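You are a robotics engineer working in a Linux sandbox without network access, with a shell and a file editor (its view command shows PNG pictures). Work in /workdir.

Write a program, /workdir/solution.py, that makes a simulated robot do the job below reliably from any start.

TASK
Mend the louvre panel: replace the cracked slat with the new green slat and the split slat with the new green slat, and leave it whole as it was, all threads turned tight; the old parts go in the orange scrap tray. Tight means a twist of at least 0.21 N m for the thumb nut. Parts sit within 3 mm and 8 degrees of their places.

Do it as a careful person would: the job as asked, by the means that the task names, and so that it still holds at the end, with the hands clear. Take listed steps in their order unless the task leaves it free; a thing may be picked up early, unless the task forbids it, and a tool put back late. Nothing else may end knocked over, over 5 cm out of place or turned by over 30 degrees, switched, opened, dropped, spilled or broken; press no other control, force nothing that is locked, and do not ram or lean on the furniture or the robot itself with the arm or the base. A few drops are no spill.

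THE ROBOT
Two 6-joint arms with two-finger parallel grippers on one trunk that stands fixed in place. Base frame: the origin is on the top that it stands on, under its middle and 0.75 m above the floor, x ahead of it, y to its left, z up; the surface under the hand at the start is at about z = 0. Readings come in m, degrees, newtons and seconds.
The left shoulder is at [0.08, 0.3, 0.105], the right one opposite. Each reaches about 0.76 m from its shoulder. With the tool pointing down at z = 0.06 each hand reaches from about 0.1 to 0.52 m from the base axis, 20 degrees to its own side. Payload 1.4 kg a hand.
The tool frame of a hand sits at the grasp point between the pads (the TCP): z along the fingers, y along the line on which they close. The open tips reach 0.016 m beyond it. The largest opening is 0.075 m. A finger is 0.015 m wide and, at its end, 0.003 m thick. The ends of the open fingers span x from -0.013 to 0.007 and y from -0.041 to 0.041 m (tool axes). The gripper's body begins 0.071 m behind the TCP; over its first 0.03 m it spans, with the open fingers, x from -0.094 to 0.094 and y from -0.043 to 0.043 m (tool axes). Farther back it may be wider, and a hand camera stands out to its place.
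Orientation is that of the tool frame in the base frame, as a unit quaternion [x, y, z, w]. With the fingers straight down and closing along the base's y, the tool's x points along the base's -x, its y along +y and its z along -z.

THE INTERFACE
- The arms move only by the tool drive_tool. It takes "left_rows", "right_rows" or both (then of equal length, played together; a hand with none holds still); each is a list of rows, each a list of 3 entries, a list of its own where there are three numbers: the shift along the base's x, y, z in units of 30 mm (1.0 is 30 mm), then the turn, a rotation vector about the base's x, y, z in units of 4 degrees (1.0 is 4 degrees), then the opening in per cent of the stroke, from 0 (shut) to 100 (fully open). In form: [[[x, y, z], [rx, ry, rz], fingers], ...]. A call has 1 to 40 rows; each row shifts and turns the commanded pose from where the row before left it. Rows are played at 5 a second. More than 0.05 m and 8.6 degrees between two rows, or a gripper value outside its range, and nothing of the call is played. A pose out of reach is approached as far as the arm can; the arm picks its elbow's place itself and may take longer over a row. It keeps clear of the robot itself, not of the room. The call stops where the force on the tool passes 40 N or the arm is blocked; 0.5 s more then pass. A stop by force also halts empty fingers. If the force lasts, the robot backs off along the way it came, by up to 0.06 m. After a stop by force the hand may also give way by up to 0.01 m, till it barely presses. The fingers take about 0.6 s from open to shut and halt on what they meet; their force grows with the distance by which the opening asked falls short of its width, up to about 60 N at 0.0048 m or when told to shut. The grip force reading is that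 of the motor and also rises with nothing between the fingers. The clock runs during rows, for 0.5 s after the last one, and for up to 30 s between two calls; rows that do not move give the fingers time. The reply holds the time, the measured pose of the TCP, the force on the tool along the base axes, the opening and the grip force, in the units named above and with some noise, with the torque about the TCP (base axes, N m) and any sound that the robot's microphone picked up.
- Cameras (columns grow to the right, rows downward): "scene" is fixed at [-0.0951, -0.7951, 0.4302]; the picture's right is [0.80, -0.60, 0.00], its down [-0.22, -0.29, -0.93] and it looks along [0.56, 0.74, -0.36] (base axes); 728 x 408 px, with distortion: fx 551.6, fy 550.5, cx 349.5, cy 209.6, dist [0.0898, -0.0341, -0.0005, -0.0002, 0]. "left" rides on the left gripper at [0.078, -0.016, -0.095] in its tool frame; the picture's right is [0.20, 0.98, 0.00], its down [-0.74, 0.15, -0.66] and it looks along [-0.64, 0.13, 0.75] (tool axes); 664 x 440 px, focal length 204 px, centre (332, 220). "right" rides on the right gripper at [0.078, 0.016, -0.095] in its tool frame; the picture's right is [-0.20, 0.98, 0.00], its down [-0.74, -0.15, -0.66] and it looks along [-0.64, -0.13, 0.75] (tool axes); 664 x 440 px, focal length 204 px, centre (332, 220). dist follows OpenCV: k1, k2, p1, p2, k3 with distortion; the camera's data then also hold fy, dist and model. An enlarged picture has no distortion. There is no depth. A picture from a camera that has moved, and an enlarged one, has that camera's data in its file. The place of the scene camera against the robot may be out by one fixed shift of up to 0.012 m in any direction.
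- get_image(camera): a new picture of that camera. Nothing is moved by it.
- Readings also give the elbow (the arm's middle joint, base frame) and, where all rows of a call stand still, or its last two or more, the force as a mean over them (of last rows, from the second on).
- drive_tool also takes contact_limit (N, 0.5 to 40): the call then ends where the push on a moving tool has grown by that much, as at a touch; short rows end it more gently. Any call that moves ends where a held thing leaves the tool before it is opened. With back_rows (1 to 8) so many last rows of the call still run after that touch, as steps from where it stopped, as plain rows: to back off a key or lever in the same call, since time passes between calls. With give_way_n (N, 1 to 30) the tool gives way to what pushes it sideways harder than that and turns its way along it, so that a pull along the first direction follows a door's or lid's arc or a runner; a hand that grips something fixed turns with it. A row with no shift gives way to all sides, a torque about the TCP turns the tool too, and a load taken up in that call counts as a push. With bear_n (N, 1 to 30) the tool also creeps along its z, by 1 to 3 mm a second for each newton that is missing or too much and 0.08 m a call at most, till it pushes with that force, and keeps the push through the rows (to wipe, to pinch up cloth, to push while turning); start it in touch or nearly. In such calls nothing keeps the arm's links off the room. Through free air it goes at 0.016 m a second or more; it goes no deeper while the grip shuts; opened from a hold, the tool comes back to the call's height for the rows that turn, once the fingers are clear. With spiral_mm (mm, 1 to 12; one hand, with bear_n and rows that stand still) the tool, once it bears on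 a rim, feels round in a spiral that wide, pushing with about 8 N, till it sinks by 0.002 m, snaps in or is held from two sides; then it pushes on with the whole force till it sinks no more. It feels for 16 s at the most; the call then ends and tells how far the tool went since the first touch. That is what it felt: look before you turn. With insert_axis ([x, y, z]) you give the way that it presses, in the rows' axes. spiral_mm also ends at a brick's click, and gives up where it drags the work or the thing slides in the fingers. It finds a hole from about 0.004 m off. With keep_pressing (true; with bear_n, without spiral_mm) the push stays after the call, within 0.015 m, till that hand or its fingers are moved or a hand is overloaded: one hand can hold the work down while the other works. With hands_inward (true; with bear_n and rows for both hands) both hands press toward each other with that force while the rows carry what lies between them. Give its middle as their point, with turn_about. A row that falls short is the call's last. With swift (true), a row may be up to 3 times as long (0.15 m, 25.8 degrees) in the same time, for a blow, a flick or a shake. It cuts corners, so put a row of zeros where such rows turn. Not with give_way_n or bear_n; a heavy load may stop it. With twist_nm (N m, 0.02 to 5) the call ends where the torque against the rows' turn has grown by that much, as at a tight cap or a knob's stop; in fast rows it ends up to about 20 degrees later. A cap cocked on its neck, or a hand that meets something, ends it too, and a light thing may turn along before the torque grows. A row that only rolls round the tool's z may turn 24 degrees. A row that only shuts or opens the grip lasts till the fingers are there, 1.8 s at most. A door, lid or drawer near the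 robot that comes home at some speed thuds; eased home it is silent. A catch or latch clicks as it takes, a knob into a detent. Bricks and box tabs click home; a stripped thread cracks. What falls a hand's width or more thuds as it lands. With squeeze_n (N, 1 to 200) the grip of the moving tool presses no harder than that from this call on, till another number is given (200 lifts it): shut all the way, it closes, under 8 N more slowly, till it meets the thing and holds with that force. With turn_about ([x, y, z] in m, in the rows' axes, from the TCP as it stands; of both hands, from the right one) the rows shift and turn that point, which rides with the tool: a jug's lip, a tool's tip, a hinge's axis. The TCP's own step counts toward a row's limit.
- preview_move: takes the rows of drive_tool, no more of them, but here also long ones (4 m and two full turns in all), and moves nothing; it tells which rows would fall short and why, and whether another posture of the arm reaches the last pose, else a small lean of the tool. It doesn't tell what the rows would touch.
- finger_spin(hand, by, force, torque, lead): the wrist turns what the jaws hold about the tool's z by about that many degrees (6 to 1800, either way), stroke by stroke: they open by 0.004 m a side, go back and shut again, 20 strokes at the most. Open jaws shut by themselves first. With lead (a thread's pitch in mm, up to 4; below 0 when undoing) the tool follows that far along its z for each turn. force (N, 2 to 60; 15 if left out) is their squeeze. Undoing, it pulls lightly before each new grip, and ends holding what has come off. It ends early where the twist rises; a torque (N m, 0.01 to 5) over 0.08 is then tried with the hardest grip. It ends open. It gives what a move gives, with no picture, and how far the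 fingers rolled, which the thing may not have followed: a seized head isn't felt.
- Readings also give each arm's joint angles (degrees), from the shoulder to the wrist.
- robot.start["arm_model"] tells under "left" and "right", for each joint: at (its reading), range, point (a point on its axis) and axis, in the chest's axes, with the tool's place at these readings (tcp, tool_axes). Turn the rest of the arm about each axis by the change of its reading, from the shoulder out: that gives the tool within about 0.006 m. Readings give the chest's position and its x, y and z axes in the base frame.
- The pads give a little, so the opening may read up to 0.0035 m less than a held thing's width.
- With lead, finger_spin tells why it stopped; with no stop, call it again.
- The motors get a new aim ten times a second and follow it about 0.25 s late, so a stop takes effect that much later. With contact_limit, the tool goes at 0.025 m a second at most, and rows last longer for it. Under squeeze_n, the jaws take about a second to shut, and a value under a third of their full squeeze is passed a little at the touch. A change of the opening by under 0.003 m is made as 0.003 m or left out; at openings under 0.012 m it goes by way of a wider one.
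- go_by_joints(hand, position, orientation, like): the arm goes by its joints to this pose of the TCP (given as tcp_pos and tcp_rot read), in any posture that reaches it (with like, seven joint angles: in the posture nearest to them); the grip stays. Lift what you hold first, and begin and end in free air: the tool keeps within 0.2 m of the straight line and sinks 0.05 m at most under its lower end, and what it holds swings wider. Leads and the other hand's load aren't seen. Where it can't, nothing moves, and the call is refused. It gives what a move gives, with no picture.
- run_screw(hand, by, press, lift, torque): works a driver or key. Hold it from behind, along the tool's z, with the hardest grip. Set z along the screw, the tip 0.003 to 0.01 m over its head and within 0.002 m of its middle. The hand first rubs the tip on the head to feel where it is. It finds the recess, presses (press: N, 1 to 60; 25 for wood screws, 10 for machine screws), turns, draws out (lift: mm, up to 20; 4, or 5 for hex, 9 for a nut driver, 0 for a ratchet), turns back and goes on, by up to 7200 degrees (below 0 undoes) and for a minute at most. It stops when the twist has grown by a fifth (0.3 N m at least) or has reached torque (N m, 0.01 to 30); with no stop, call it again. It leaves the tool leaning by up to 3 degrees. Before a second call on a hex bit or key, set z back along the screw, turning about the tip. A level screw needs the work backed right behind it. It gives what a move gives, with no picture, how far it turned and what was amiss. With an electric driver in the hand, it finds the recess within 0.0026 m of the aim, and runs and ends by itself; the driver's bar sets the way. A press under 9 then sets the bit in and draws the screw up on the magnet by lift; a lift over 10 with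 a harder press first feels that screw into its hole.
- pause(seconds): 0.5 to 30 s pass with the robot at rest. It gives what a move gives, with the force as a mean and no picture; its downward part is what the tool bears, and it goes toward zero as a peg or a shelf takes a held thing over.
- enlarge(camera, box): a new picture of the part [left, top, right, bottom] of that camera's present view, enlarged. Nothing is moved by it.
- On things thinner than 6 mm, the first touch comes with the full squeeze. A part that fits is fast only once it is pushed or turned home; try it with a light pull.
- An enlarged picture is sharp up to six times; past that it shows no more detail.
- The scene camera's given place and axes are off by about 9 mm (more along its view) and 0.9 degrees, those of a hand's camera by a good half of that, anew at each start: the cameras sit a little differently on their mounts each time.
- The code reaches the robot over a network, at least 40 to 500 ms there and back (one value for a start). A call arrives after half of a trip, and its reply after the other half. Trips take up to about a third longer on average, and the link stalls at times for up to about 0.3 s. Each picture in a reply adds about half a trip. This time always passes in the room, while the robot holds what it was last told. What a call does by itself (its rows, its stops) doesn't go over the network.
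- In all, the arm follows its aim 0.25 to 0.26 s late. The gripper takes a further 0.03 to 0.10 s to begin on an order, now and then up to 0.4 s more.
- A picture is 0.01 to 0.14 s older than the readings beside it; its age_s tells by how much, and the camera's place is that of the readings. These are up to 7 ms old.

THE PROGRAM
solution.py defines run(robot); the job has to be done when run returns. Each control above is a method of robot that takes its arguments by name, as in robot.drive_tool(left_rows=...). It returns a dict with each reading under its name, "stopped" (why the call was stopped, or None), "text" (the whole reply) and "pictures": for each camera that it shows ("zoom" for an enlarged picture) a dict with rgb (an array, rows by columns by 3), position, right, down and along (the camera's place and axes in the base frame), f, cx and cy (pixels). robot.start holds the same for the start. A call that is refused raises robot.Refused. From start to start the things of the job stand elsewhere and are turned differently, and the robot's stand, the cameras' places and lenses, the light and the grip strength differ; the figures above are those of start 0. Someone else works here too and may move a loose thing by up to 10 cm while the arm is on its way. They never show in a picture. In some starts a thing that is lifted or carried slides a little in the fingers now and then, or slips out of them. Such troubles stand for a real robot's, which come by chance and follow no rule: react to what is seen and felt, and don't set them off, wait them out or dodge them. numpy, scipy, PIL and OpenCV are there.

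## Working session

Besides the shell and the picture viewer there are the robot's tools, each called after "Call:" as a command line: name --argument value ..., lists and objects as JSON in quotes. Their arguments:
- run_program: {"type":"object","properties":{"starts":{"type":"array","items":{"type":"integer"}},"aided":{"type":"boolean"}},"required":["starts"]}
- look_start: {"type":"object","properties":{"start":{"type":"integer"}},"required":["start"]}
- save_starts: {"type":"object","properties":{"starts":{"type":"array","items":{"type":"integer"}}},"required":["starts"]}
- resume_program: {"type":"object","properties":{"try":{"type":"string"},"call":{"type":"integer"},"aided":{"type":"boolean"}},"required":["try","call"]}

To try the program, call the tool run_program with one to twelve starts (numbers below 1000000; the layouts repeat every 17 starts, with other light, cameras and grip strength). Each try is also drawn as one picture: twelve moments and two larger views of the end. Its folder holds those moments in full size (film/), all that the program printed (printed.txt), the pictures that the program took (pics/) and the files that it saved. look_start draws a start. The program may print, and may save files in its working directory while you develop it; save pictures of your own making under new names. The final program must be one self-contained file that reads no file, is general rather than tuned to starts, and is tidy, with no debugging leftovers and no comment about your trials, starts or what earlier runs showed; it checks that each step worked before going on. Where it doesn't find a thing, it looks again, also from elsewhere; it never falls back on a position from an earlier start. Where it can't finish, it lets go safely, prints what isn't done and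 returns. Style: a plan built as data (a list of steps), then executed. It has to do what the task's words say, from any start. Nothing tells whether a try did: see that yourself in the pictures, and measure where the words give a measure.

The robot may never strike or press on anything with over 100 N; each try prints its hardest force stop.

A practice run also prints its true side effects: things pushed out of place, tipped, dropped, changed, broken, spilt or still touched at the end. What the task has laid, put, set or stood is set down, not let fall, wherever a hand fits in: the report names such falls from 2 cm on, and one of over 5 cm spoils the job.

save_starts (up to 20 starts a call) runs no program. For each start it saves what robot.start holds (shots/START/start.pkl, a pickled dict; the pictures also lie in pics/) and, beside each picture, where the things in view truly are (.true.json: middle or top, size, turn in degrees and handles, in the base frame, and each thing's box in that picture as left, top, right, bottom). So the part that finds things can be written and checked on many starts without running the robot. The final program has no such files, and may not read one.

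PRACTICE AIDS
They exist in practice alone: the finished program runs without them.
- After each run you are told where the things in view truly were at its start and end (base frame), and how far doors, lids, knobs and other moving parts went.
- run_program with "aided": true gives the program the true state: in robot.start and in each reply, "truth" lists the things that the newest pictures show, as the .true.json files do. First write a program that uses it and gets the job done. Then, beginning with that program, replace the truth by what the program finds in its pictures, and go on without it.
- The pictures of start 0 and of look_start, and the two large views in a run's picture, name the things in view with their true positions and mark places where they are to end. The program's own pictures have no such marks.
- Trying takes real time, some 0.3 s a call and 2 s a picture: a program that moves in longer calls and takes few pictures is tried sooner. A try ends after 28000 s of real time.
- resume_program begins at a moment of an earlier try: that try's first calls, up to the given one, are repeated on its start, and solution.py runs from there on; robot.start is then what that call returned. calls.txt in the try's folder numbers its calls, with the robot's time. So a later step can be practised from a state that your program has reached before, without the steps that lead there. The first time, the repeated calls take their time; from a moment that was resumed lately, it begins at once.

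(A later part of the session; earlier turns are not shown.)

Call:
run_program --starts '[34,35,36,37,38,39,40,41,42,43,44,46]' --aided true

```text
start 34: the program ran to its end; ended at 2021 s after 1030 calls; force stops 0; side effects: none; picture: runs/017_start34/film.png
truly, at the start (base frame, m): green louvre frame middle [0.359, -0.162, 0.025], turned -83.0 degrees; green slat middle [0.342, -0.063, 0.021], turned -83.0 degrees; green slat middle [0.333, 0.21, 0.03], turned -104.0 degrees; green slat middle [0.352, -0.143, 0.021], turned -83.0 degrees; green slat middle [0.356, -0.182, 0.021], turned -83.0 degrees; green slat middle [0.318, 0.15, 0.03], turned -104.0 degrees; green slat middle [0.366, -0.262, 0.021], turned -83.0 degrees; cover strip middle [0.265, -0.173, 0.032], turned -83.0 degrees; cover strip middle [0.443, -0.152, 0.032], turned -83.0 degrees; thumb nut middle [0.265, -0.173, 0.044], turned -83.0 degrees; thumb nut middle [0.443, -0.152, 0.044], turned -83.0 degrees; cracked slat middle [0.347, -0.103, 0.021], turned -83.0 degrees; split slat middle [0.361, -0.222, 0.021], turned -83.0 degrees; orange scrap tray top [0.326, 0.365, 0.004], turned -92.0 degrees; orange scrap tray middle [0.326, 0.365, 0.015], turned -92.0 degrees; slat rest middle [0.326, 0.18, 0.012], turned -104.0 degrees
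truly, at the end (base frame, m): green louvre frame middle [0.364, -0.158, 0.025], turned -86.0 degrees; green slat middle [0.352, -0.058, 0.021], turned -86.0 degrees; green slat middle [0.355, -0.098, 0.021], turned -86.0 degrees; green slat middle [0.357, -0.138, 0.021], turned -86.0 degrees; green slat middle [0.36, -0.178, 0.021], turned -86.0 degrees; green slat middle [0.363, -0.218, 0.021], turned -86.0 degrees; green slat middle [0.366, -0.258, 0.021], turned -86.0 degrees; cover strip middle [0.269, -0.164, 0.032], turned -86.0 degrees; cover strip middle [0.449, -0.151, 0.032], turned -86.0 degrees; thumb nut middle [0.269, -0.165, 0.044], turned 68.0 degrees; thumb nut middle [0.448, -0.151, 0.044], turned 81.0 degrees; cracked slat middle [0.33, 0.392, 0.012], turned -91.0 degrees; split slat middle [0.328, 0.339, 0.012], turned -92.0 degrees; orange scrap tray top [0.326, 0.367, 0.004], turned -92.0 degrees; orange scrap tray middle [0.326, 0.367, 0.015], turned -92.0 degrees; desk fan speed dial middle [0.467, 0.553, 0.047], turned to 0.0 degrees (shut 0.0, open 120.0)
truly, parts that move: desk fan speed dial turns from 0 (shut) to 120 (open) degrees: 0 at the start, 0 to 0 on the way, 0 at the end; mosquito heater switch turns from -7 (shut) to 7 (open) degrees: -7 at the start, -7 to -7 on the way, -7 at the end
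drops True
5 a nut slipped out of the fingers 212

start 35: the program ran to its end; ended at 1383 s after 987 calls; force stops 1, the hardest at 42 N; side effects: none; picture: runs/017_start35/film.png
truly, at the start (base frame, m): green louvre frame middle [0.373, -0.184, 0.025], turned -91.0 degrees; green slat middle [0.368, -0.084, 0.021], turned -91.0 degrees; green slat middle [0.33, 0.204, 0.03], turned -77.0 degrees; green slat middle [0.367, -0.164, 0.021], turned -91.0 degrees; green slat middle [0.367, -0.204, 0.021], turned -91.0 degrees; green slat middle [0.344, 0.144, 0.03], turned -77.0 degrees; green slat middle [0.366, -0.284, 0.021], turned -91.0 degrees; cover strip middle [0.277, -0.183, 0.032], turned -91.0 degrees; cover strip middle [0.457, -0.185, 0.032], turned -91.0 degrees; thumb nut middle [0.277, -0.183, 0.044], turned -91.0 degrees; thumb nut middle [0.457, -0.185, 0.044], turned -91.0 degrees; cracked slat middle [0.368, -0.124, 0.021], turned -91.0 degrees; split slat middle [0.366, -0.244, 0.021], turned -91.0 degrees; orange scrap tray top [0.329, 0.368, 0.004], turned -88.0 degrees; orange scrap tray middle [0.329, 0.368, 0.015], turned -88.0 degrees; slat rest middle [0.337, 0.174, 0.012], turned -77.0 degrees
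truly, at the end (base frame, m): green louvre frame middle [0.369, -0.187, 0.025], turned -91.0 degrees; green slat middle [0.367, -0.087, 0.021], turned -91.0 degrees; green slat middle [0.365, -0.127, 0.021], turned -91.0 degrees; green slat middle [0.364, -0.167, 0.021], turned -91.0 degrees; green slat middle [0.364, -0.207, 0.021], turned -91.0 degrees; green slat middle [0.362, -0.247, 0.021], turned -91.0 degrees; green slat middle [0.362, -0.287, 0.021], turned -91.0 degrees; cover strip middle [0.274, -0.185, 0.032], turned -91.0 degrees; cover strip middle [0.454, -0.189, 0.032], turned -91.0 degrees; thumb nut middle [0.213, -0.142, 0.007], turned 87.0 degrees; thumb nut middle [0.388, -0.393, 0.007], turned 81.0 degrees; cracked slat middle [0.332, 0.403, 0.012], turned 92.0 degrees; split slat middle [0.334, 0.343, 0.012], turned 92.0 degrees; orange scrap tray top [0.329, 0.368, 0.004], turned -88.0 degrees; orange scrap tray middle [0.329, 0.368, 0.015], turned -88.0 degrees; desk fan speed dial middle [0.467, 0.553, 0.047], turned to 0.0 degrees (shut 0.0, open 120.0)
truly, parts that move: desk fan speed dial turns from 0 (shut) to 120 (open) degrees: 0 at the start, 0 to 0 on the way, 0 at the end; mosquito heater switch turns from -7 (shut) to 7 (open) degrees: -7 at the start, -7 to -7 on the way, -7 at the end
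drops True
8 a slat slipped out of the fingers 355
10 a slat slipped out of the fingers 475
10 a slat slipped out of the fingers 513
14 a nut cannot be got hold of 930
14 the right arm met something on its way 974
14 the right arm met something on its way 977
14 the right arm met something on its way 980
14 the right arm met something on its way 982
14 the right arm met something on its way 985
FAILED put on the far nut

start 36: the program ran to its end; ended at 1682 s after 1104 calls; force stops 0; side effects: none; picture: runs/017_start36/film.png
truly, at the start (base frame, m): green louvre frame middle [0.352, -0.173, 0.025], turned -88.0 degrees; green slat middle [0.342, -0.073, 0.021], turned -88.0 degrees; green slat middle [0.319, 0.219, 0.03], turned -80.0 degrees; green slat middle [0.345, -0.153, 0.021], turned -88.0 degrees; green slat middle [0.347, -0.193, 0.021], turned -88.0 degrees; green slat middle [0.33, 0.158, 0.03], turned -80.0 degrees; green slat middle [0.35, -0.273, 0.021], turned -88.0 degrees; cover strip middle [0.256, -0.176, 0.032], turned -88.0 degrees; cover strip middle [0.436, -0.169, 0.032], turned -88.0 degrees; thumb nut middle [0.256, -0.176, 0.044], turned -88.0 degrees; thumb nut middle [0.436, -0.169, 0.044], turned -88.0 degrees; cracked slat middle [0.344, -0.113, 0.021], turned -88.0 degrees; split slat middle [0.348, -0.233, 0.021], turned -88.0 degrees; orange scrap tray top [0.334, 0.365, 0.004], turned -90.0 degrees; orange scrap tray middle [0.334, 0.365, 0.015], turned -90.0 degrees; slat rest middle [0.325, 0.188, 0.012], turned -80.0 degrees
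truly, at the end (base frame, m): green louvre frame middle [0.354, -0.171, 0.025], turned -88.0 degrees; green slat middle [0.344, -0.072, 0.021], turned -88.0 degrees; green slat middle [0.346, -0.112, 0.021], turned -88.0 degrees; green slat middle [0.347, -0.152, 0.021], turned -88.0 degrees; green slat middle [0.348, -0.192, 0.021], turned -88.0 degrees; green slat middle [0.35, -0.232, 0.021], turned -88.0 degrees; green slat middle [0.352, -0.272, 0.021], turned -88.0 degrees; cover strip middle [0.258, -0.176, 0.032], turned -88.0 degrees; cover strip middle [0.438, -0.169, 0.032], turned -88.0 degrees; thumb nut middle [0.258, -0.175, 0.044], turned 54.0 degrees; thumb nut middle [0.438, -0.168, 0.044], turned 66.0 degrees; cracked slat middle [0.337, 0.396, 0.012], turned -89.0 degrees; split slat middle [0.338, 0.339, 0.012], turned -89.0 degrees; orange scrap tray top [0.333, 0.368, 0.004], turned -90.0 degrees; orange scrap tray middle [0.333, 0.368, 0.015], turned -90.0 degrees; desk fan speed dial middle [0.467, 0.553, 0.047], turned to 0.0 degrees (shut 0.0, open 120.0)
truly, parts that move: desk fan speed dial turns from 0 (shut) to 120 (open) degrees: 0 at the start, 0 to 0 on the way, 0 at the end; mosquito heater switch turns from -7 (shut) to 7 (open) degrees: -7 at the start, -7 to -7 on the way, -7 at the end
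drops True
10 a slat slipped out of the fingers 513
13 a strip slipped out of the fingers 689
14 a nut slipped out of the fingers 820

start 37: the program ran to its end; ended at 1718 s after 999 calls; force stops 0; side effects: none; picture: runs/017_start37/film.png
truly, at the start (base frame, m): green louvre frame middle [0.358, -0.164, 0.025], turned -92.0 degrees; green slat middle [0.357, -0.064, 0.021], turned -92.0 degrees; green slat middle [0.322, 0.238, 0.03], turned -94.0 degrees; green slat middle [0.354, -0.144, 0.021], turned -92.0 degrees; green slat middle [0.352, -0.183, 0.021], turned -92.0 degrees; green slat middle [0.318, 0.176, 0.03], turned -94.0 degrees; green slat middle [0.349, -0.263, 0.021], turned -92.0 degrees; cover strip middle [0.263, -0.16, 0.032], turned -92.0 degrees; cover strip middle [0.443, -0.167, 0.032], turned -92.0 degrees; thumb nut middle [0.263, -0.16, 0.044], turned -92.0 degrees; thumb nut middle [0.443, -0.167, 0.044], turned -92.0 degrees; cracked slat middle [0.355, -0.104, 0.021], turned -92.0 degrees; split slat middle [0.35, -0.223, 0.021], turned -92.0 degrees; orange scrap tray top [0.32, 0.37, 0.004], turned -90.0 degrees; orange scrap tray middle [0.32, 0.37, 0.015], turned -90.0 degrees; slat rest middle [0.32, 0.207, 0.012], turned -94.0 degrees
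truly, at the end (base frame, m): green louvre frame middle [0.358, -0.164, 0.025], turned -92.0 degrees; green slat middle [0.356, -0.064, 0.021], turned -92.0 degrees; green slat middle [0.355, -0.104, 0.021], turned -92.0 degrees; green slat middle [0.353, -0.144, 0.021], turned -92.0 degrees; green slat middle [0.352, -0.184, 0.021], turned -92.0 degrees; green slat middle [0.351, -0.224, 0.021], turned -92.0 degrees; green slat middle [0.349, -0.264, 0.021], turned -92.0 degrees; cover strip middle [0.262, -0.162, 0.032], turned -92.0 degrees; cover strip middle [0.443, -0.167, 0.032], turned -92.0 degrees; thumb nut middle [0.263, -0.161, 0.044], turned 59.0 degrees; thumb nut middle [0.443, -0.167, 0.044], turned 59.0 degrees; cracked slat middle [0.322, 0.404, 0.012], turned -89.0 degrees; split slat middle [0.325, 0.345, 0.012], turned -90.0 degrees; orange scrap tray top [0.32, 0.373, 0.004], turned -90.0 degrees; orange scrap tray middle [0.32, 0.373, 0.015], turned -90.0 degrees; slat rest middle [0.32, 0.207, 0.012], turned -94.0 degrees
truly, parts that move: mosquito heater switch turns from -7 (shut) to 7 (open) degrees: -7 at the start, -7 to -7 on the way, -7 at the end
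drops False
2 the left arm does not get a clear sight of the frame 71

start 38: the program ran to its end; ended at 2945 s after 2109 calls; force stops 0; side effects: none; picture: runs/017_start38/film.png
truly, at the start (base frame, m): green louvre frame middle [0.349, -0.173, 0.025], turned -91.0 degrees; green slat middle [0.345, -0.073, 0.021], turned -91.0 degrees; green slat middle [0.34, 0.208, 0.03], turned -92.0 degrees; green slat middle [0.344, -0.153, 0.021], turned -91.0 degrees; green slat middle [0.343, -0.193, 0.021], turned -91.0 degrees; green slat middle [0.338, 0.146, 0.03], turned -92.0 degrees; green slat middle [0.342, -0.273, 0.021], turned -91.0 degrees; cover strip middle [0.253, -0.172, 0.032], turned -91.0 degrees; cover strip middle [0.433, -0.175, 0.032], turned -91.0 degrees; thumb nut middle [0.253, -0.172, 0.044], turned -91.0 degrees; thumb nut middle [0.433, -0.175, 0.044], turned -91.0 degrees; cracked slat middle [0.344, -0.113, 0.021], turned -91.0 degrees; split slat middle [0.343, -0.233, 0.021], turned -91.0 degrees; orange scrap tray top [0.328, 0.368, 0.004], turned -89.0 degrees; orange scrap tray middle [0.328, 0.368, 0.015], turned -89.0 degrees; slat rest middle [0.339, 0.177, 0.012], turned -92.0 degrees
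truly, at the end (base frame, m): green louvre frame middle [0.349, -0.337, 0.025], turned -100.0 degrees; green slat middle [0.36, -0.237, 0.021], turned -100.0 degrees; green slat middle [0.34, 0.208, 0.03], turned -92.0 degrees; green slat middle [0.347, -0.316, 0.021], turned -100.0 degrees; green slat middle [0.341, -0.356, 0.021], turned -100.0 degrees; green slat middle [0.338, 0.146, 0.03], turned -92.0 degrees; green slat middle [0.328, -0.435, 0.021], turned -100.0 degrees; cover strip middle [0.277, 0.008, 0.005], turned -180.0 degrees; cover strip middle [0.362, -0.134, 0.005], turned 165.0 degrees; thumb nut middle [0.19, -0.13, 0.007], turned 84.0 degrees; thumb nut middle [0.47, -0.42, 0.007], turned 72.0 degrees; cracked slat middle [0.417, -0.059, 0.008], turned -92.0 degrees; split slat middle [0.334, -0.395, 0.021], turned -100.0 degrees; orange scrap tray top [0.328, 0.368, 0.004], turned -89.0 degrees; orange scrap tray middle [0.328, 0.368, 0.015], turned -89.0 degrees; desk fan speed dial middle [0.467, 0.553, 0.047], turned to 0.0 degrees (shut 0.0, open 120.0)
truly, parts that move: desk fan speed dial turns from 0 (shut) to 120 (open) degrees: 0 at the start, 0 to 0 on the way, 0 at the end; mosquito heater switch turns from -7 (shut) to 7 (open) degrees: -7 at the start, -7 to -7 on the way, -7 at the end
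drops True
4 a nut slipped out of the fingers 124
5 a nut slipped out of the fingers 246
8 the left hand cannot get hold of a slat 664
8 the left hand cannot get hold of a slat 967
8 the left hand cannot get hold of a slat 1229
8 the left hand cannot get hold of a slat 1519
8 the left hand cannot get hold of a slat 1811
8 the left hand cannot get hold of a slat 2108
FAILED lay the first damaged slat in the tray

start 39: the program ran to its end; ended at 1815 s after 1265 calls; force stops 0; side effects: sh old was dropped, not set down; picture: runs/017_start39/film.png
truly, at the start (base frame, m): green louvre frame middle [0.33, -0.169, 0.025], turned -99.0 degrees; green slat middle [0.341, -0.07, 0.021], turned -99.0 degrees; green slat middle [0.33, 0.225, 0.03], turned -91.0 degrees; green slat middle [0.328, -0.149, 0.021], turned -99.0 degrees; green slat middle [0.321, -0.188, 0.021], turned -99.0 degrees; green slat middle [0.329, 0.163, 0.03], turned -91.0 degrees; green slat middle [0.308, -0.267, 0.021], turned -99.0 degrees; cover strip middle [0.236, -0.154, 0.032], turned -99.0 degrees; cover strip middle [0.413, -0.183, 0.032], turned -99.0 degrees; thumb nut middle [0.236, -0.154, 0.044], turned -99.0 degrees; thumb nut middle [0.413, -0.183, 0.044], turned -99.0 degrees; cracked slat middle [0.334, -0.109, 0.021], turned -99.0 degrees; split slat middle [0.315, -0.228, 0.021], turned -99.0 degrees; orange scrap tray top [0.333, 0.362, 0.004], turned -88.0 degrees; orange scrap tray middle [0.333, 0.362, 0.015], turned -88.0 degrees; slat rest middle [0.33, 0.194, 0.012], turned -91.0 degrees
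truly, at the end (base frame, m): green louvre frame middle [0.329, -0.168, 0.025], turned -99.0 degrees; green slat middle [0.339, -0.069, 0.021], turned -99.0 degrees; green slat middle [0.334, -0.108, 0.021], turned -99.0 degrees; green slat middle [0.326, -0.148, 0.021], turned -99.0 degrees; green slat middle [0.32, -0.187, 0.021], turned -99.0 degrees; green slat middle [0.314, -0.226, 0.021], turned -99.0 degrees; green slat middle [0.308, -0.266, 0.021], turned -99.0 degrees; cover strip middle [0.235, -0.152, 0.032], turned -99.0 degrees; cover strip middle [0.412, -0.182, 0.032], turned -99.0 degrees; thumb nut middle [0.235, -0.153, 0.044], turned 46.0 degrees; thumb nut middle [0.412, -0.182, 0.044], turned -36.0 degrees; cracked slat middle [0.309, 0.33, 0.012], turned -72.0 degrees; split slat middle [0.337, 0.327, 0.019], turned -96.0 degrees; orange scrap tray top [0.333, 0.362, 0.004], turned -88.0 degrees; orange scrap tray middle [0.333, 0.362, 0.015], turned -88.0 degrees; slat rest middle [0.33, 0.194, 0.012], turned -91.0 degrees
truly, parts that move: desk fan speed dial turns from 0 (shut) to 120 (open) degrees: 0 at the start, 0 to 0 on the way, 0 at the end; mosquito heater switch turns from -7 (shut) to 7 (open) degrees: -7 at the start, -7 to -7 on the way, -7 at the end
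drops True
6 a strip slipped out of the fingers 240
7 a strip slipped out of the fingers 299
8 a slat slipped out of the fingers 403
9 a slat slipped out of the fingers 439
12 a strip slipped out of the fingers 705
13 a strip slipped out of the fingers 789
14 a nut slipped out of the fingers 868

start 40: the program ran to its end; ended at 1752 s after 1179 calls; force stops 0; side effects: none; picture: runs/017_start40/film.png
truly, at the start (base frame, m): green louvre frame middle [0.338, -0.181, 0.025], turned -96.0 degrees; green slat middle [0.343, -0.081, 0.021], turned -96.0 degrees; green slat middle [0.335, 0.213, 0.03], turned -80.0 degrees; green slat middle [0.335, -0.16, 0.021], turned -96.0 degrees; green slat middle [0.331, -0.2, 0.021], turned -96.0 degrees; green slat middle [0.346, 0.152, 0.03], turned -80.0 degrees; green slat middle [0.322, -0.28, 0.021], turned -96.0 degrees; cover strip middle [0.243, -0.171, 0.032], turned -96.0 degrees; cover strip middle [0.422, -0.189, 0.032], turned -96.0 degrees; thumb nut middle [0.243, -0.171, 0.044], turned -96.0 degrees; thumb nut middle [0.422, -0.189, 0.044], turned -96.0 degrees; cracked slat middle [0.339, -0.12, 0.021], turned -96.0 degrees; split slat middle [0.326, -0.24, 0.021], turned -96.0 degrees; orange scrap tray top [0.313, 0.358, 0.004], turned -91.0 degrees; orange scrap tray middle [0.313, 0.358, 0.015], turned -91.0 degrees; slat rest middle [0.34, 0.182, 0.012], turned -80.0 degrees
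truly, at the end (base frame, m): green louvre frame middle [0.335, -0.18, 0.025], turned -96.0 degrees; green slat middle [0.341, -0.079, 0.021], turned -96.0 degrees; green slat middle [0.336, -0.119, 0.021], turned -96.0 degrees; green slat middle [0.331, -0.159, 0.021], turned -96.0 degrees; green slat middle [0.327, -0.199, 0.021], turned -96.0 degrees; green slat middle [0.322, -0.239, 0.021], turned -96.0 degrees; green slat middle [0.318, -0.278, 0.021], turned -96.0 degrees; cover strip middle [0.24, -0.169, 0.032], turned -96.0 degrees; cover strip middle [0.419, -0.189, 0.032], turned -96.0 degrees; thumb nut middle [0.24, -0.169, 0.044], turned 52.0 degrees; thumb nut middle [0.419, -0.189, 0.044], turned 45.0 degrees; cracked slat middle [0.318, 0.39, 0.012], turned -91.0 degrees; split slat middle [0.316, 0.335, 0.012], turned -90.0 degrees; orange scrap tray top [0.313, 0.362, 0.004], turned -91.0 degrees; orange scrap tray middle [0.313, 0.362, 0.015], turned -91.0 degrees; desk fan speed dial middle [0.467, 0.553, 0.047], turned to 0.0 degrees (shut 0.0, open 120.0)
truly, parts that move: desk fan speed dial turns from 0 (shut) to 120 (open) degrees: 0 at the start, 0 to 0 on the way, 0 at the end; mosquito heater switch turns from -7 (shut) to 7 (open) degrees: -7 at the start, -7 to -7 on the way, -7 at the end
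drops True
6 a strip slipped out of the fingers 251
11 a slat slipped out of the fingers 589
13 a strip does not go into its seat 784
14 the fingers did not get hold of a nut 890

start 41: the program ran to its end; ended at 1287 s after 911 calls; force stops 0; side effects: none; picture: runs/017_start41/film.png
truly, at the start (base frame, m): green louvre frame middle [0.338, -0.171, 0.025], turned -102.0 degrees; green slat middle [0.354, -0.072, 0.021], turned -102.0 degrees; green slat middle [0.328, 0.243, 0.03], turned -89.0 degrees; green slat middle [0.337, -0.15, 0.021], turned -102.0 degrees; green slat middle [0.329, -0.189, 0.021], turned -102.0 degrees; green slat middle [0.329, 0.181, 0.03], turned -89.0 degrees; green slat middle [0.312, -0.268, 0.021], turned -102.0 degrees; cover strip middle [0.245, -0.151, 0.032], turned -102.0 degrees; cover strip middle [0.421, -0.189, 0.032], turned -102.0 degrees; thumb nut middle [0.245, -0.151, 0.044], turned -102.0 degrees; thumb nut middle [0.421, -0.189, 0.044], turned -102.0 degrees; cracked slat middle [0.346, -0.111, 0.021], turned -102.0 degrees; split slat middle [0.32, -0.229, 0.021], turned -102.0 degrees; orange scrap tray top [0.332, 0.37, 0.004], turned -90.0 degrees; orange scrap tray middle [0.332, 0.37, 0.015], turned -90.0 degrees; slat rest middle [0.328, 0.212, 0.012], turned -89.0 degrees
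truly, at the end (base frame, m): green louvre frame middle [0.334, -0.174, 0.025], turned -102.0 degrees; green slat middle [0.35, -0.075, 0.021], turned -102.0 degrees; green slat middle [0.324, 0.247, 0.03], turned 87.0 degrees; green slat middle [0.333, -0.153, 0.021], turned -102.0 degrees; green slat middle [0.325, -0.192, 0.021], turned -102.0 degrees; green slat middle [0.327, 0.18, 0.03], turned -89.0 degrees; green slat middle [0.308, -0.27, 0.021], turned -102.0 degrees; cover strip middle [0.264, -0.457, 0.005], turned 180.0 degrees; cover strip middle [0.263, -0.394, 0.005], turned 172.0 degrees; thumb nut middle [0.188, -0.101, 0.007], turned 64.0 degrees; thumb nut middle [0.455, -0.433, 0.007], turned 71.0 degrees; cracked slat middle [0.324, 0.383, 0.012], turned 88.0 degrees; split slat middle [0.316, -0.231, 0.021], turned -102.0 degrees; orange scrap tray top [0.332, 0.372, 0.004], turned -90.0 degrees; orange scrap tray middle [0.332, 0.372, 0.015], turned -90.0 degrees; slat rest middle [0.327, 0.21, 0.012], turned -89.0 degrees
truly, parts that move: mosquito heater switch turns from -7 (shut) to 7 (open) degrees: -7 at the start, -7 to -7 on the way, -7 at the end; desk fan speed dial turns from 0 (shut) to 120 (open) degrees: 0 at the start, 0 to 0 on the way, 0 at the end
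drops True
4 a nut slipped out of the fingers 126
8 a slat slipped out of the fingers 347
8 a slat slipped out of the fingers 386
9 a slat does not go into its seat 495
9 a slat slipped out of the fingers 547
9 the left arm met something on its way 580
9 the left arm met something on its way 581
9 the fingers did not get hold of a slat 717
9 a slat does not go into its seat 895
FAILED put in the first new slat

start 42: the program ran to its end; ended at 1582 s after 1111 calls; force stops 0; side effects: sh old was dropped, not set down; picture: runs/017_start42/film.png
truly, at the start (base frame, m): green louvre frame middle [0.337, -0.188, 0.025], turned -92.0 degrees; green slat middle [0.335, -0.087, 0.021], turned -92.0 degrees; green slat middle [0.335, 0.232, 0.03], turned -88.0 degrees; green slat middle [0.332, -0.167, 0.021], turned -92.0 degrees; green slat middle [0.331, -0.207, 0.021], turned -92.0 degrees; green slat middle [0.337, 0.17, 0.03], turned -88.0 degrees; green slat middle [0.327, -0.287, 0.021], turned -92.0 degrees; cover strip middle [0.242, -0.184, 0.032], turned -92.0 degrees; cover strip middle [0.421, -0.191, 0.032], turned -92.0 degrees; thumb nut middle [0.242, -0.184, 0.044], turned -92.0 degrees; thumb nut middle [0.421, -0.191, 0.044], turned -92.0 degrees; cracked slat middle [0.334, -0.127, 0.021], turned -92.0 degrees; split slat middle [0.329, -0.247, 0.021], turned -92.0 degrees; orange scrap tray top [0.32, 0.37, 0.004], turned -90.0 degrees; orange scrap tray middle [0.32, 0.37, 0.015], turned -90.0 degrees; slat rest middle [0.336, 0.201, 0.012], turned -88.0 degrees
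truly, at the end (base frame, m): green louvre frame middle [0.337, -0.182, 0.025], turned -92.0 degrees; green slat middle [0.336, -0.082, 0.021], turned -92.0 degrees; green slat middle [0.335, -0.122, 0.021], turned 87.0 degrees; green slat middle [0.332, -0.162, 0.021], turned -93.0 degrees; green slat middle [0.33, -0.202, 0.021], turned -93.0 degrees; green slat middle [0.328, -0.242, 0.021], turned -93.0 degrees; green slat middle [0.327, -0.282, 0.021], turned -93.0 degrees; cover strip middle [0.241, -0.177, 0.032], turned -93.0 degrees; cover strip middle [0.421, -0.186, 0.032], turned -93.0 degrees; thumb nut middle [0.241, -0.178, 0.044], turned 60.0 degrees; thumb nut middle [0.421, -0.186, 0.044], turned 59.0 degrees; cracked slat middle [0.324, 0.407, 0.012], turned -89.0 degrees; split slat middle [0.313, 0.326, 0.012], turned -89.0 degrees; orange scrap tray top [0.32, 0.374, 0.004], turned -90.0 degrees; orange scrap tray middle [0.32, 0.374, 0.015], turned -90.0 degrees; slat rest middle [0.333, 0.197, 0.012], turned -86.0 degrees
truly, parts that move: mosquito heater switch turns from -7 (shut) to 7 (open) degrees: -7 at the start, -7 to -7 on the way, -7 at the end; desk fan speed dial turns from 0 (shut) to 120 (open) degrees: 0 at the start, 0 to 0 on the way, 0 at the end
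drops True
9 a slat slipped out of the fingers 397
9 the fingers did not get hold of a slat 429
10 a slat slipped out of the fingers 652
13 a strip slipped out of the fingers 793

start 43: the program ran to its end; ended at 1244 s after 845 calls; force stops 0; side effects: none; picture: runs/017_start43/film.png
truly, at the start (base frame, m): green louvre frame middle [0.359, -0.177, 0.025], turned -80.0 degrees; green slat middle [0.337, -0.079, 0.021], turned -80.0 degrees; green slat middle [0.318, 0.214, 0.03], turned -85.0 degrees; green slat middle [0.35, -0.158, 0.021], turned -80.0 degrees; green slat middle [0.357, -0.198, 0.021], turned -80.0 degrees; green slat middle [0.323, 0.152, 0.03], turned -85.0 degrees; green slat middle [0.37, -0.277, 0.021], turned -80.0 degrees; cover strip middle [0.264, -0.193, 0.032], turned -80.0 degrees; cover strip middle [0.442, -0.163, 0.032], turned -80.0 degrees; thumb nut middle [0.264, -0.193, 0.044], turned -80.0 degrees; thumb nut middle [0.442, -0.163, 0.044], turned -80.0 degrees; cracked slat middle [0.343, -0.119, 0.021], turned -80.0 degrees; split slat middle [0.363, -0.237, 0.021], turned -80.0 degrees; orange scrap tray top [0.322, 0.362, 0.004], turned -86.0 degrees; orange scrap tray middle [0.322, 0.362, 0.015], turned -86.0 degrees; slat rest middle [0.321, 0.183, 0.012], turned -85.0 degrees
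truly, at the end (base frame, m): green louvre frame middle [0.357, -0.179, 0.025], turned -80.0 degrees; green slat middle [0.335, -0.081, 0.021], turned -80.0 degrees; green slat middle [0.313, 0.095, 0.008], turned -84.0 degrees; green slat middle [0.349, -0.16, 0.021], turned -80.0 degrees; green slat middle [0.356, -0.2, 0.021], turned -80.0 degrees; green slat middle [0.325, 0.119, 0.017], turned 92.0 degrees; green slat middle [0.37, -0.278, 0.021], turned -80.0 degrees; cover strip middle [0.266, -0.459, 0.005], turned 180.0 degrees; cover strip middle [0.265, -0.392, 0.005], turned 178.0 degrees; thumb nut middle [0.196, -0.166, 0.007], turned 93.0 degrees; thumb nut middle [0.468, -0.438, 0.007], turned 52.0 degrees; cracked slat middle [0.329, 0.397, 0.012], turned -86.0 degrees; split slat middle [0.363, -0.239, 0.021], turned -80.0 degrees; orange scrap tray top [0.322, 0.362, 0.004], turned -86.0 degrees; orange scrap tray middle [0.322, 0.362, 0.015], turned -86.0 degrees; slat rest middle [0.321, 0.183, 0.012], turned -85.0 degrees
truly, parts that move: desk fan speed dial turns from 0 (shut) to 120 (open) degrees: 0 at the start, 0 to 0 on the way, 0 at the end; mosquito heater switch turns from -7 (shut) to 7 (open) degrees: -7 at the start, -7 to -7 on the way, -7 at the end
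drops True
7 a strip slipped out of the fingers 284
9 a slat slipped out of the fingers 410
9 the left hand cannot get hold of a slat 539
9 a slat slipped out of the fingers 555
9 the left hand cannot get hold of a slat 659
9 the left hand cannot get hold of a slat 753
9 the left hand cannot get hold of a slat 844
FAILED put in the first new slat

start 44: the program ran to its end; ended at 1790 s after 1255 calls; force stops 0; side effects: none; picture: runs/017_start44/film.png
truly, at the start (base frame, m): green louvre frame middle [0.295, -0.168, 0.025], turned -104.0 degrees; green slat middle [0.314, -0.07, 0.021], turned -104.0 degrees; green slat middle [0.264, 0.23, 0.03], turned -83.0 degrees; green slat middle [0.295, -0.147, 0.021], turned -104.0 degrees; green slat middle [0.285, -0.186, 0.021], turned -104.0 degrees; green slat middle [0.272, 0.168, 0.03], turned -83.0 degrees; green slat middle [0.266, -0.264, 0.021], turned -104.0 degrees; cover strip middle [0.203, -0.145, 0.032], turned -104.0 degrees; cover strip middle [0.377, -0.189, 0.032], turned -104.0 degrees; thumb nut middle [0.203, -0.145, 0.044], turned -104.0 degrees; thumb nut middle [0.377, -0.189, 0.044], turned -104.0 degrees; cracked slat middle [0.304, -0.109, 0.021], turned -104.0 degrees; split slat middle [0.275, -0.225, 0.021], turned -104.0 degrees; orange scrap tray top [0.27, 0.37, 0.004], turned -90.0 degrees; louvre leaflet middle [0.57, -0.285, 0.133], turned -90.0 degrees; orange scrap tray middle [0.27, 0.37, 0.015], turned -90.0 degrees
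truly, at the end (base frame, m): green louvre frame middle [0.292, -0.17, 0.025], turned -104.0 degrees; green slat middle [0.311, -0.071, 0.021], turned -104.0 degrees; green slat middle [0.302, -0.111, 0.021], turned -103.0 degrees; green slat middle [0.292, -0.149, 0.021], turned -104.0 degrees; green slat middle [0.282, -0.188, 0.021], turned -104.0 degrees; green slat middle [0.273, -0.227, 0.021], turned -104.0 degrees; green slat middle [0.263, -0.266, 0.021], turned -104.0 degrees; cover strip middle [0.2, -0.147, 0.032], turned -104.0 degrees; cover strip middle [0.375, -0.19, 0.032], turned -104.0 degrees; thumb nut middle [0.199, -0.148, 0.044], turned 41.0 degrees; thumb nut middle [0.374, -0.19, 0.044], turned 39.0 degrees; cracked slat middle [0.275, 0.407, 0.012], turned -89.0 degrees; split slat middle [0.269, 0.348, 0.012], turned -90.0 degrees; orange scrap tray top [0.27, 0.377, 0.004], turned -90.0 degrees; orange scrap tray middle [0.27, 0.377, 0.015], turned -90.0 degrees; desk fan speed dial middle [0.417, 0.553, 0.047], turned to 0.0 degrees (shut 0.0, open 120.0)
truly, parts that move: desk fan speed dial turns from 0 (shut) to 120 (open) degrees: 0 at the start, 0 to 0 on the way, 0 at the end; mosquito heater switch turns from -7 (shut) to 7 (open) degrees: -7 at the start, -7 to -7 on the way, -7 at the end; desk fan vanes turns from 0 (shut) to 180 (open) degrees: 0 at the start, 0 to 0 on the way, 0 at the end
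drops False
10 the tray does not stay in sight 576
10 the tray does not stay in sight 654
10 the tray does not stay in sight 746

start 46: the program ran to its end; ended at 2423 s after 1428 calls; force stops 0; side effects: none; picture: runs/017_start46/film.png
truly, at the start (base frame, m): green louvre frame middle [0.328, -0.19, 0.025], turned -92.0 degrees; green slat middle [0.326, -0.09, 0.021], turned -92.0 degrees; green slat middle [0.32, 0.225, 0.03], turned -97.0 degrees; green slat middle [0.323, -0.17, 0.021], turned -92.0 degrees; green slat middle [0.321, -0.21, 0.021], turned -92.0 degrees; green slat middle [0.312, 0.164, 0.03], turned -97.0 degrees; green slat middle [0.318, -0.29, 0.021], turned -92.0 degrees; cover strip middle [0.232, -0.186, 0.032], turned -92.0 degrees; cover strip middle [0.412, -0.194, 0.032], turned -92.0 degrees; thumb nut middle [0.412, -0.194, 0.044], turned -92.0 degrees; cracked slat middle [0.325, -0.13, 0.021], turned -92.0 degrees; split slat middle [0.319, -0.25, 0.021], turned -92.0 degrees; orange scrap tray top [0.32, 0.37, 0.004], turned -90.0 degrees; orange scrap tray middle [0.32, 0.37, 0.015], turned -90.0 degrees; slat rest middle [0.316, 0.194, 0.012], turned -97.0 degrees; louvre leaflet middle [0.62, -0.285, 0.133], turned -90.0 degrees
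truly, at the end (base frame, m): green louvre frame middle [0.327, -0.192, 0.025], turned -92.0 degrees; green slat middle [0.325, -0.091, 0.021], turned -92.0 degrees; green slat middle [0.324, -0.131, 0.021], turned -93.0 degrees; green slat middle [0.322, -0.171, 0.021], turned -92.0 degrees; green slat middle [0.32, -0.211, 0.021], turned -92.0 degrees; green slat middle [0.318, -0.262, 0.032], turned -100.0 degrees; green slat middle [0.317, -0.291, 0.021], turned -92.0 degrees; cover strip middle [0.25, -0.45, 0.005], turned 180.0 degrees; cover strip middle [0.258, -0.386, 0.005], turned -180.0 degrees; thumb nut middle [0.176, -0.117, 0.007], turned 85.0 degrees; thumb nut middle [0.448, -0.393, 0.007], turned 80.0 degrees; cracked slat middle [0.322, 0.404, 0.012], turned -90.0 degrees; split slat middle [0.323, 0.341, 0.012], turned -90.0 degrees; orange scrap tray top [0.32, 0.371, 0.004], turned -90.0 degrees; orange scrap tray middle [0.32, 0.371, 0.015], turned -90.0 degrees; slat rest middle [0.316, 0.194, 0.012], turned -97.0 degrees
truly, parts that move: desk fan speed dial turns from 0 (shut) to 120 (open) degrees: 0 at the start, 0 to 0 on the way, 0 at the end; mosquito heater switch turns from -7 (shut) to 7 (open) degrees: -7 at the start, -7 to -7 on the way, -7 at the end
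drops True
7 a strip slipped out of the fingers 278
12 a strip does not go into its seat 733
12 a strip does not go into its seat 872
12 a strip does not go into its seat 1014
12 a strip does not go into its seat 1152
12 a strip does not go into its seat 1280
12 a strip does not go into its seat 1407
FAILED put on the far strip
```

```bash
cd /workdir; echo ---37; sed -n '/step 2 /,/step 3 /p' runs/017_start37/out.txt | grep -vE "0\.0[0-9]$" | cut -c1-190 | head -40; echo ---38; sed -n '/step 4 /,/step 8 /p' runs/017_start38/out.txt | grep -E "===|TROUB|DROP|locat|find|spot|fit \[[0-9]+\] (4[0-9]|5[0-9]|6[0-9])" | cut -c1-150 | awk 'NR%1==0' | awk '/fit/{split($0,a,"[][]"); split(a[4],p," "); if ((p[2]-y)^2>16) print; y=p[2]; next}1' | head -50
```

```text
---37
=== step 2 calibrate the left arm: call 26, clock 47, real 63
   fit [37] 60 [347.6 -175.0 8.6 | -1.03 -1.26 -5.28] moved [8.7 2.8 8.6 | -0.98 -1.30 -1.28] 0.50
   fit [37] 60 [331.0 -151.8 -2.7 | 2.12 1.20 -5.29] moved [10.8 -3.1 -2.7 | 2.03 1.34 2.71] 0.47
   fit [37] 60 [370.6 -199.0 1.8 | -4.31 -2.18 -5.34] moved [14.2 -2.8 1.8 | -4.23 -2.33 -1.35] 0.24
   fit [37] 60 [367.2 -161.2 6.4 | 1.46 -4.37 -4.99] moved [13.6 -1.0 6.4 | 1.61 -4.32 -0.99] 0.47
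   fit [37] 60 [334.3 -188.7 -1.8 | -2.12 -2.43 -5.14] moved [10.8 -1.7 -1.8 | -2.03 -2.50 -1.14] 0.24
   fit [37] 60 [353.2 -139.1 -13.0 | 0.97 -1.41 -6.31] moved [17.0 -16.7 -13.0 | 1.07 -1.34 1.69] 0.16
   fit [37] 60 [311.6 -165.6 1.2 | -0.35 4.32 -5.42] moved [5.9 0.0 1.2 | -0.50 4.30 -1.42] 0.50
   fit [37] 60 [379.8 -183.2 11.3 | -0.92 -1.05 -4.69] moved [8.1 0.5 11.3 | -0.88 -1.08 -0.69] 0.18
   fit [39] 60 [339.5 -169.3 1.0 | -0.21 0.18 -5.40] moved [-1.0 -0.3 1.0 | -0.22 0.17 -0.13] 0.33
   fit [41] 60 [347.9 -167.3 0.8 | -0.19 -1.25 -4.34] moved [7.1 2.4 0.8 | -0.13 -1.26 0.92] 0.32
   fit [43] 60 [337.5 -171.6 0.7 | -0.38 0.23 -5.54] moved [-2.9 -2.8 0.7 | -0.39 0.22 -0.28] 0.31
   fit [45] 60 [343.1 -165.7 -2.8 | -0.07 -1.29 -4.46] moved [2.1 3.6 -2.8 | -0.01 -1.29 0.81] 0.44
   fit [47] 60 [349.7 -167.7 0.2 | 0.38 -0.06 -2.56] moved [-1.1 0.2 0.2 | 0.38 -0.05 -0.02] 0.36
DEV 3 0.5473636076143845 [-0.01  0.81 -0.3   0.87 -0.4   2.51 -0.24  0.14 -0.3  -0.21  0.06  0.2 ] [-6.8 -0.5 10.6 | -0.25 0.00 0.40]
   fit [49] 60 [349.6 -172.9 8.1 | -0.86 -1.33 -5.16] moved [4.7 1.6 8.1 | -0.81 -1.35 -1.16] 0.43
   fit [49] 60 [332.5 -150.2 -0.9 | 2.24 1.22 -5.18] moved [3.2 -2.6 -0.9 | 2.15 1.38 2.82] 0.43
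   fit [49] 60 [368.0 -193.4 10.4 | 0.25 -3.05 -4.26] moved [8.4 -0.6 10.4 | 0.36 -3.04 -0.26] 0.15
   fit [49] 60 [369.4 -158.7 5.4 | 1.64 -4.36 -4.47] moved [9.6 1.1 5.4 | 1.79 -4.30 -0.47] 0.43
   fit [49] 60 [332.9 -186.2 0.2 | -1.78 -3.57 -5.69] moved [3.6 -2.6 0.2 | -1.53 -3.69 2.30] 0.15
   fit [49] 60 [352.3 -135.8 -3.6 | 4.75 -1.84 -4.62] moved [5.8 -8.8 -3.6 | 4.87 -1.51 3.38] 0.44
   fit [49] 60 [312.8 -164.2 3.5 | -0.28 4.26 -5.73] moved [1.1 1.0 3.5 | -0.42 4.25 -1.73] 0.43
   fit [49] 60 [382.2 -179.3 4.9 | 0.08 0.16 -3.44] moved [4.6 -1.8 4.9 | 0.07 0.16 0.56] 0.14
   fit [49] 60 [350.9 -206.6 4.7 | -0.94 -4.00 -5.74] moved [6.3 -2.0 4.7 | -0.79 -4.03 -1.75] 0.21
   fit [51] 60 [339.9 -170.0 0.6 | -0.43 0.19 -5.34] moved [-2.8 -1.7 0.6 | -0.43 0.17 -0.19] 0.33
   fit [53] 60 [348.9 -168.4 0.3 | -0.33 -1.03 -4.43] moved [6.0 0.7 0.3 | -0.28 -1.04 0.72] 0.39
   fit [55] 60 [348.0 -166.7 1.0 | -0.29 -0.10 -2.86] moved [-1.3 -0.1 1.0 | -0.29 -0.10 -0.56] 0.30
   fit [57] 60 [349.9 -165.5 -3.5 | 0.20 0.06 -2.10] moved [0.5 1.1 -3.5 | 0.20 0.07 0.20] 0.49
   fit [59] 60 [350.2 -166.8 0.3 | 0.42 -0.26 -2.70] moved [-1.5 -0.2 0.3 | 0.42 -0.25 -0.39] 0.34
DEV 3 0.47896153151863663 [ 0.    0.86 -0.44  0.97 -0.16  2.37 -0.34  0.32 -0.19 -0.39  0.33 -0.03] [-6.8 -0.5 10.6 | -0.25 0.00 0.40]
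   fit [61] 60 [342.1 -178.7 -5.0 | -0.08 1.65 -2.03] moved [9.6 -3.9 -5.0 | -0.14 1.64 1.97] 0.11
   fit [61] 60 [327.5 -152.8 -3.6 | 2.17 1.37 -5.40] moved [13.5 -3.8 -3.6 | 2.06 1.52 2.60] 0.41
   fit [61] 60 [368.6 -200.2 6.9 | -3.54 -3.42 -5.14] moved [15.5 -7.0 6.9 | -3.42 -3.54 -1.14] 0.15
   fit [61] 60 [333.0 -189.9 0.8 | -1.65 -1.20 -4.73] moved [12.7 -5.9 0.8 | -1.61 -1.26 -0.73] 0.19
   fit [61] 60 [309.5 -166.7 1.2 | -0.39 4.45 -5.30] moved [6.9 -1.0 1.2 | -0.54 4.43 -1.30] 0.42
   fit [61] 60 [378.7 -185.4 8.4 | -0.39 -1.22 -3.83] moved [13.4 -4.3 8.4 | -0.35 -1.23 0.17] 0.17
   fit [63] 60 [340.8 -169.9 0.4 | -0.32 0.05 -5.36] moved [2.1 0.9 0.4 | -0.32 0.04 0.03] 0.35
   fit [65] 60 [347.8 -167.8 1.0 | -0.18 -1.76 -4.21] moved [8.9 3.6 1.0 | -0.09 -1.77 1.18] 0.14
   fit [67] 60 [338.7 -171.9 1.0 | -0.45 0.15 -5.54] moved [0.3 -1.3 1.0 | -0.46 0.13 -0.15] 0.32
   fit [69] 60 [344.8 -166.0 -3.4 | -0.09 -1.44 -4.38] moved [5.8 5.1 -3.4 | -0.02 -1.44 1.01] 0.55
---38
=== step 4 take off the near nut: call 54, clock 94, real 111
DEV spot [180.0 -132.0 0.0 | 0.00 0.00 -1.18]
   fit [61] 60 [334.4 -176.5 -0.1 | 0.12 0.20 -1.32] moved [0.2 -1.3 -0.1 | 0.12 0.20 -0.14] 0.56
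DROPPED ('nut', -1) [246.4 -147.3 58.4 | 0.55 -0.38 -1.24] in frame [-89.0 27.8 57.8 | 0.34 -0.24 0.02] #123
TROUBLE a nut slipped out of the fingers #124
> locate ('nut', -1) #127
  located ('nut', -1) [247.1 -151.8 37.1 | -5.19 -0.08 173.95] in frame [-88.6 23.4 38.1 | -5.24 -0.12 175.18] []
=== step 5 take off the far nut: call 171, clock 302, real 403
DEV spot [460.0 -428.0 0.0 | 0.00 0.00 -1.22]
DROPPED ('nut', 1) [425.8 -179.5 53.6 | -0.24 -0.51 -1.54] in frame [90.4 0.8 53.7 | -0.09 -0.00 -0.10] #242
TROUBLE a nut slipped out of the fingers #246
> locate ('nut', 1) #249
  located ('nut', 1) [425.1 -357.0 40.8 | 7.27 -1.93 -138.34] in frame [94.0 -176.7 40.4 | 6.71 -1.41 -136.94] []
=== step 6 take off the near strip: call 305, clock 538, real 780
DEV spot [268.0 8.0 0.0 | 0.00 0.00 0.00]
> find right ('frame', 0) #311
   fit [313] 52 [321.1 -320.5 -9.1 | -0.03 -3.98 -4.84] moved [3.8 -3.9 -9.1 | 0.25 -3.97 3.16] 0.00
   fit [315] 52 [335.2 -342.0 -0.1 | -0.31 0.37 -10.25] moved [14.4 0.1 -0.1 | -0.33 0.35 -2.25] 0.78
=== step 7 take off the far strip: call 343, clock 597, real 845
DEV spot [352.0 -136.0 0.0 | 0.00 0.00 -16.00]
=== step 8 lay the first damaged slat in the tray: call 377, clock 648, real 909
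```

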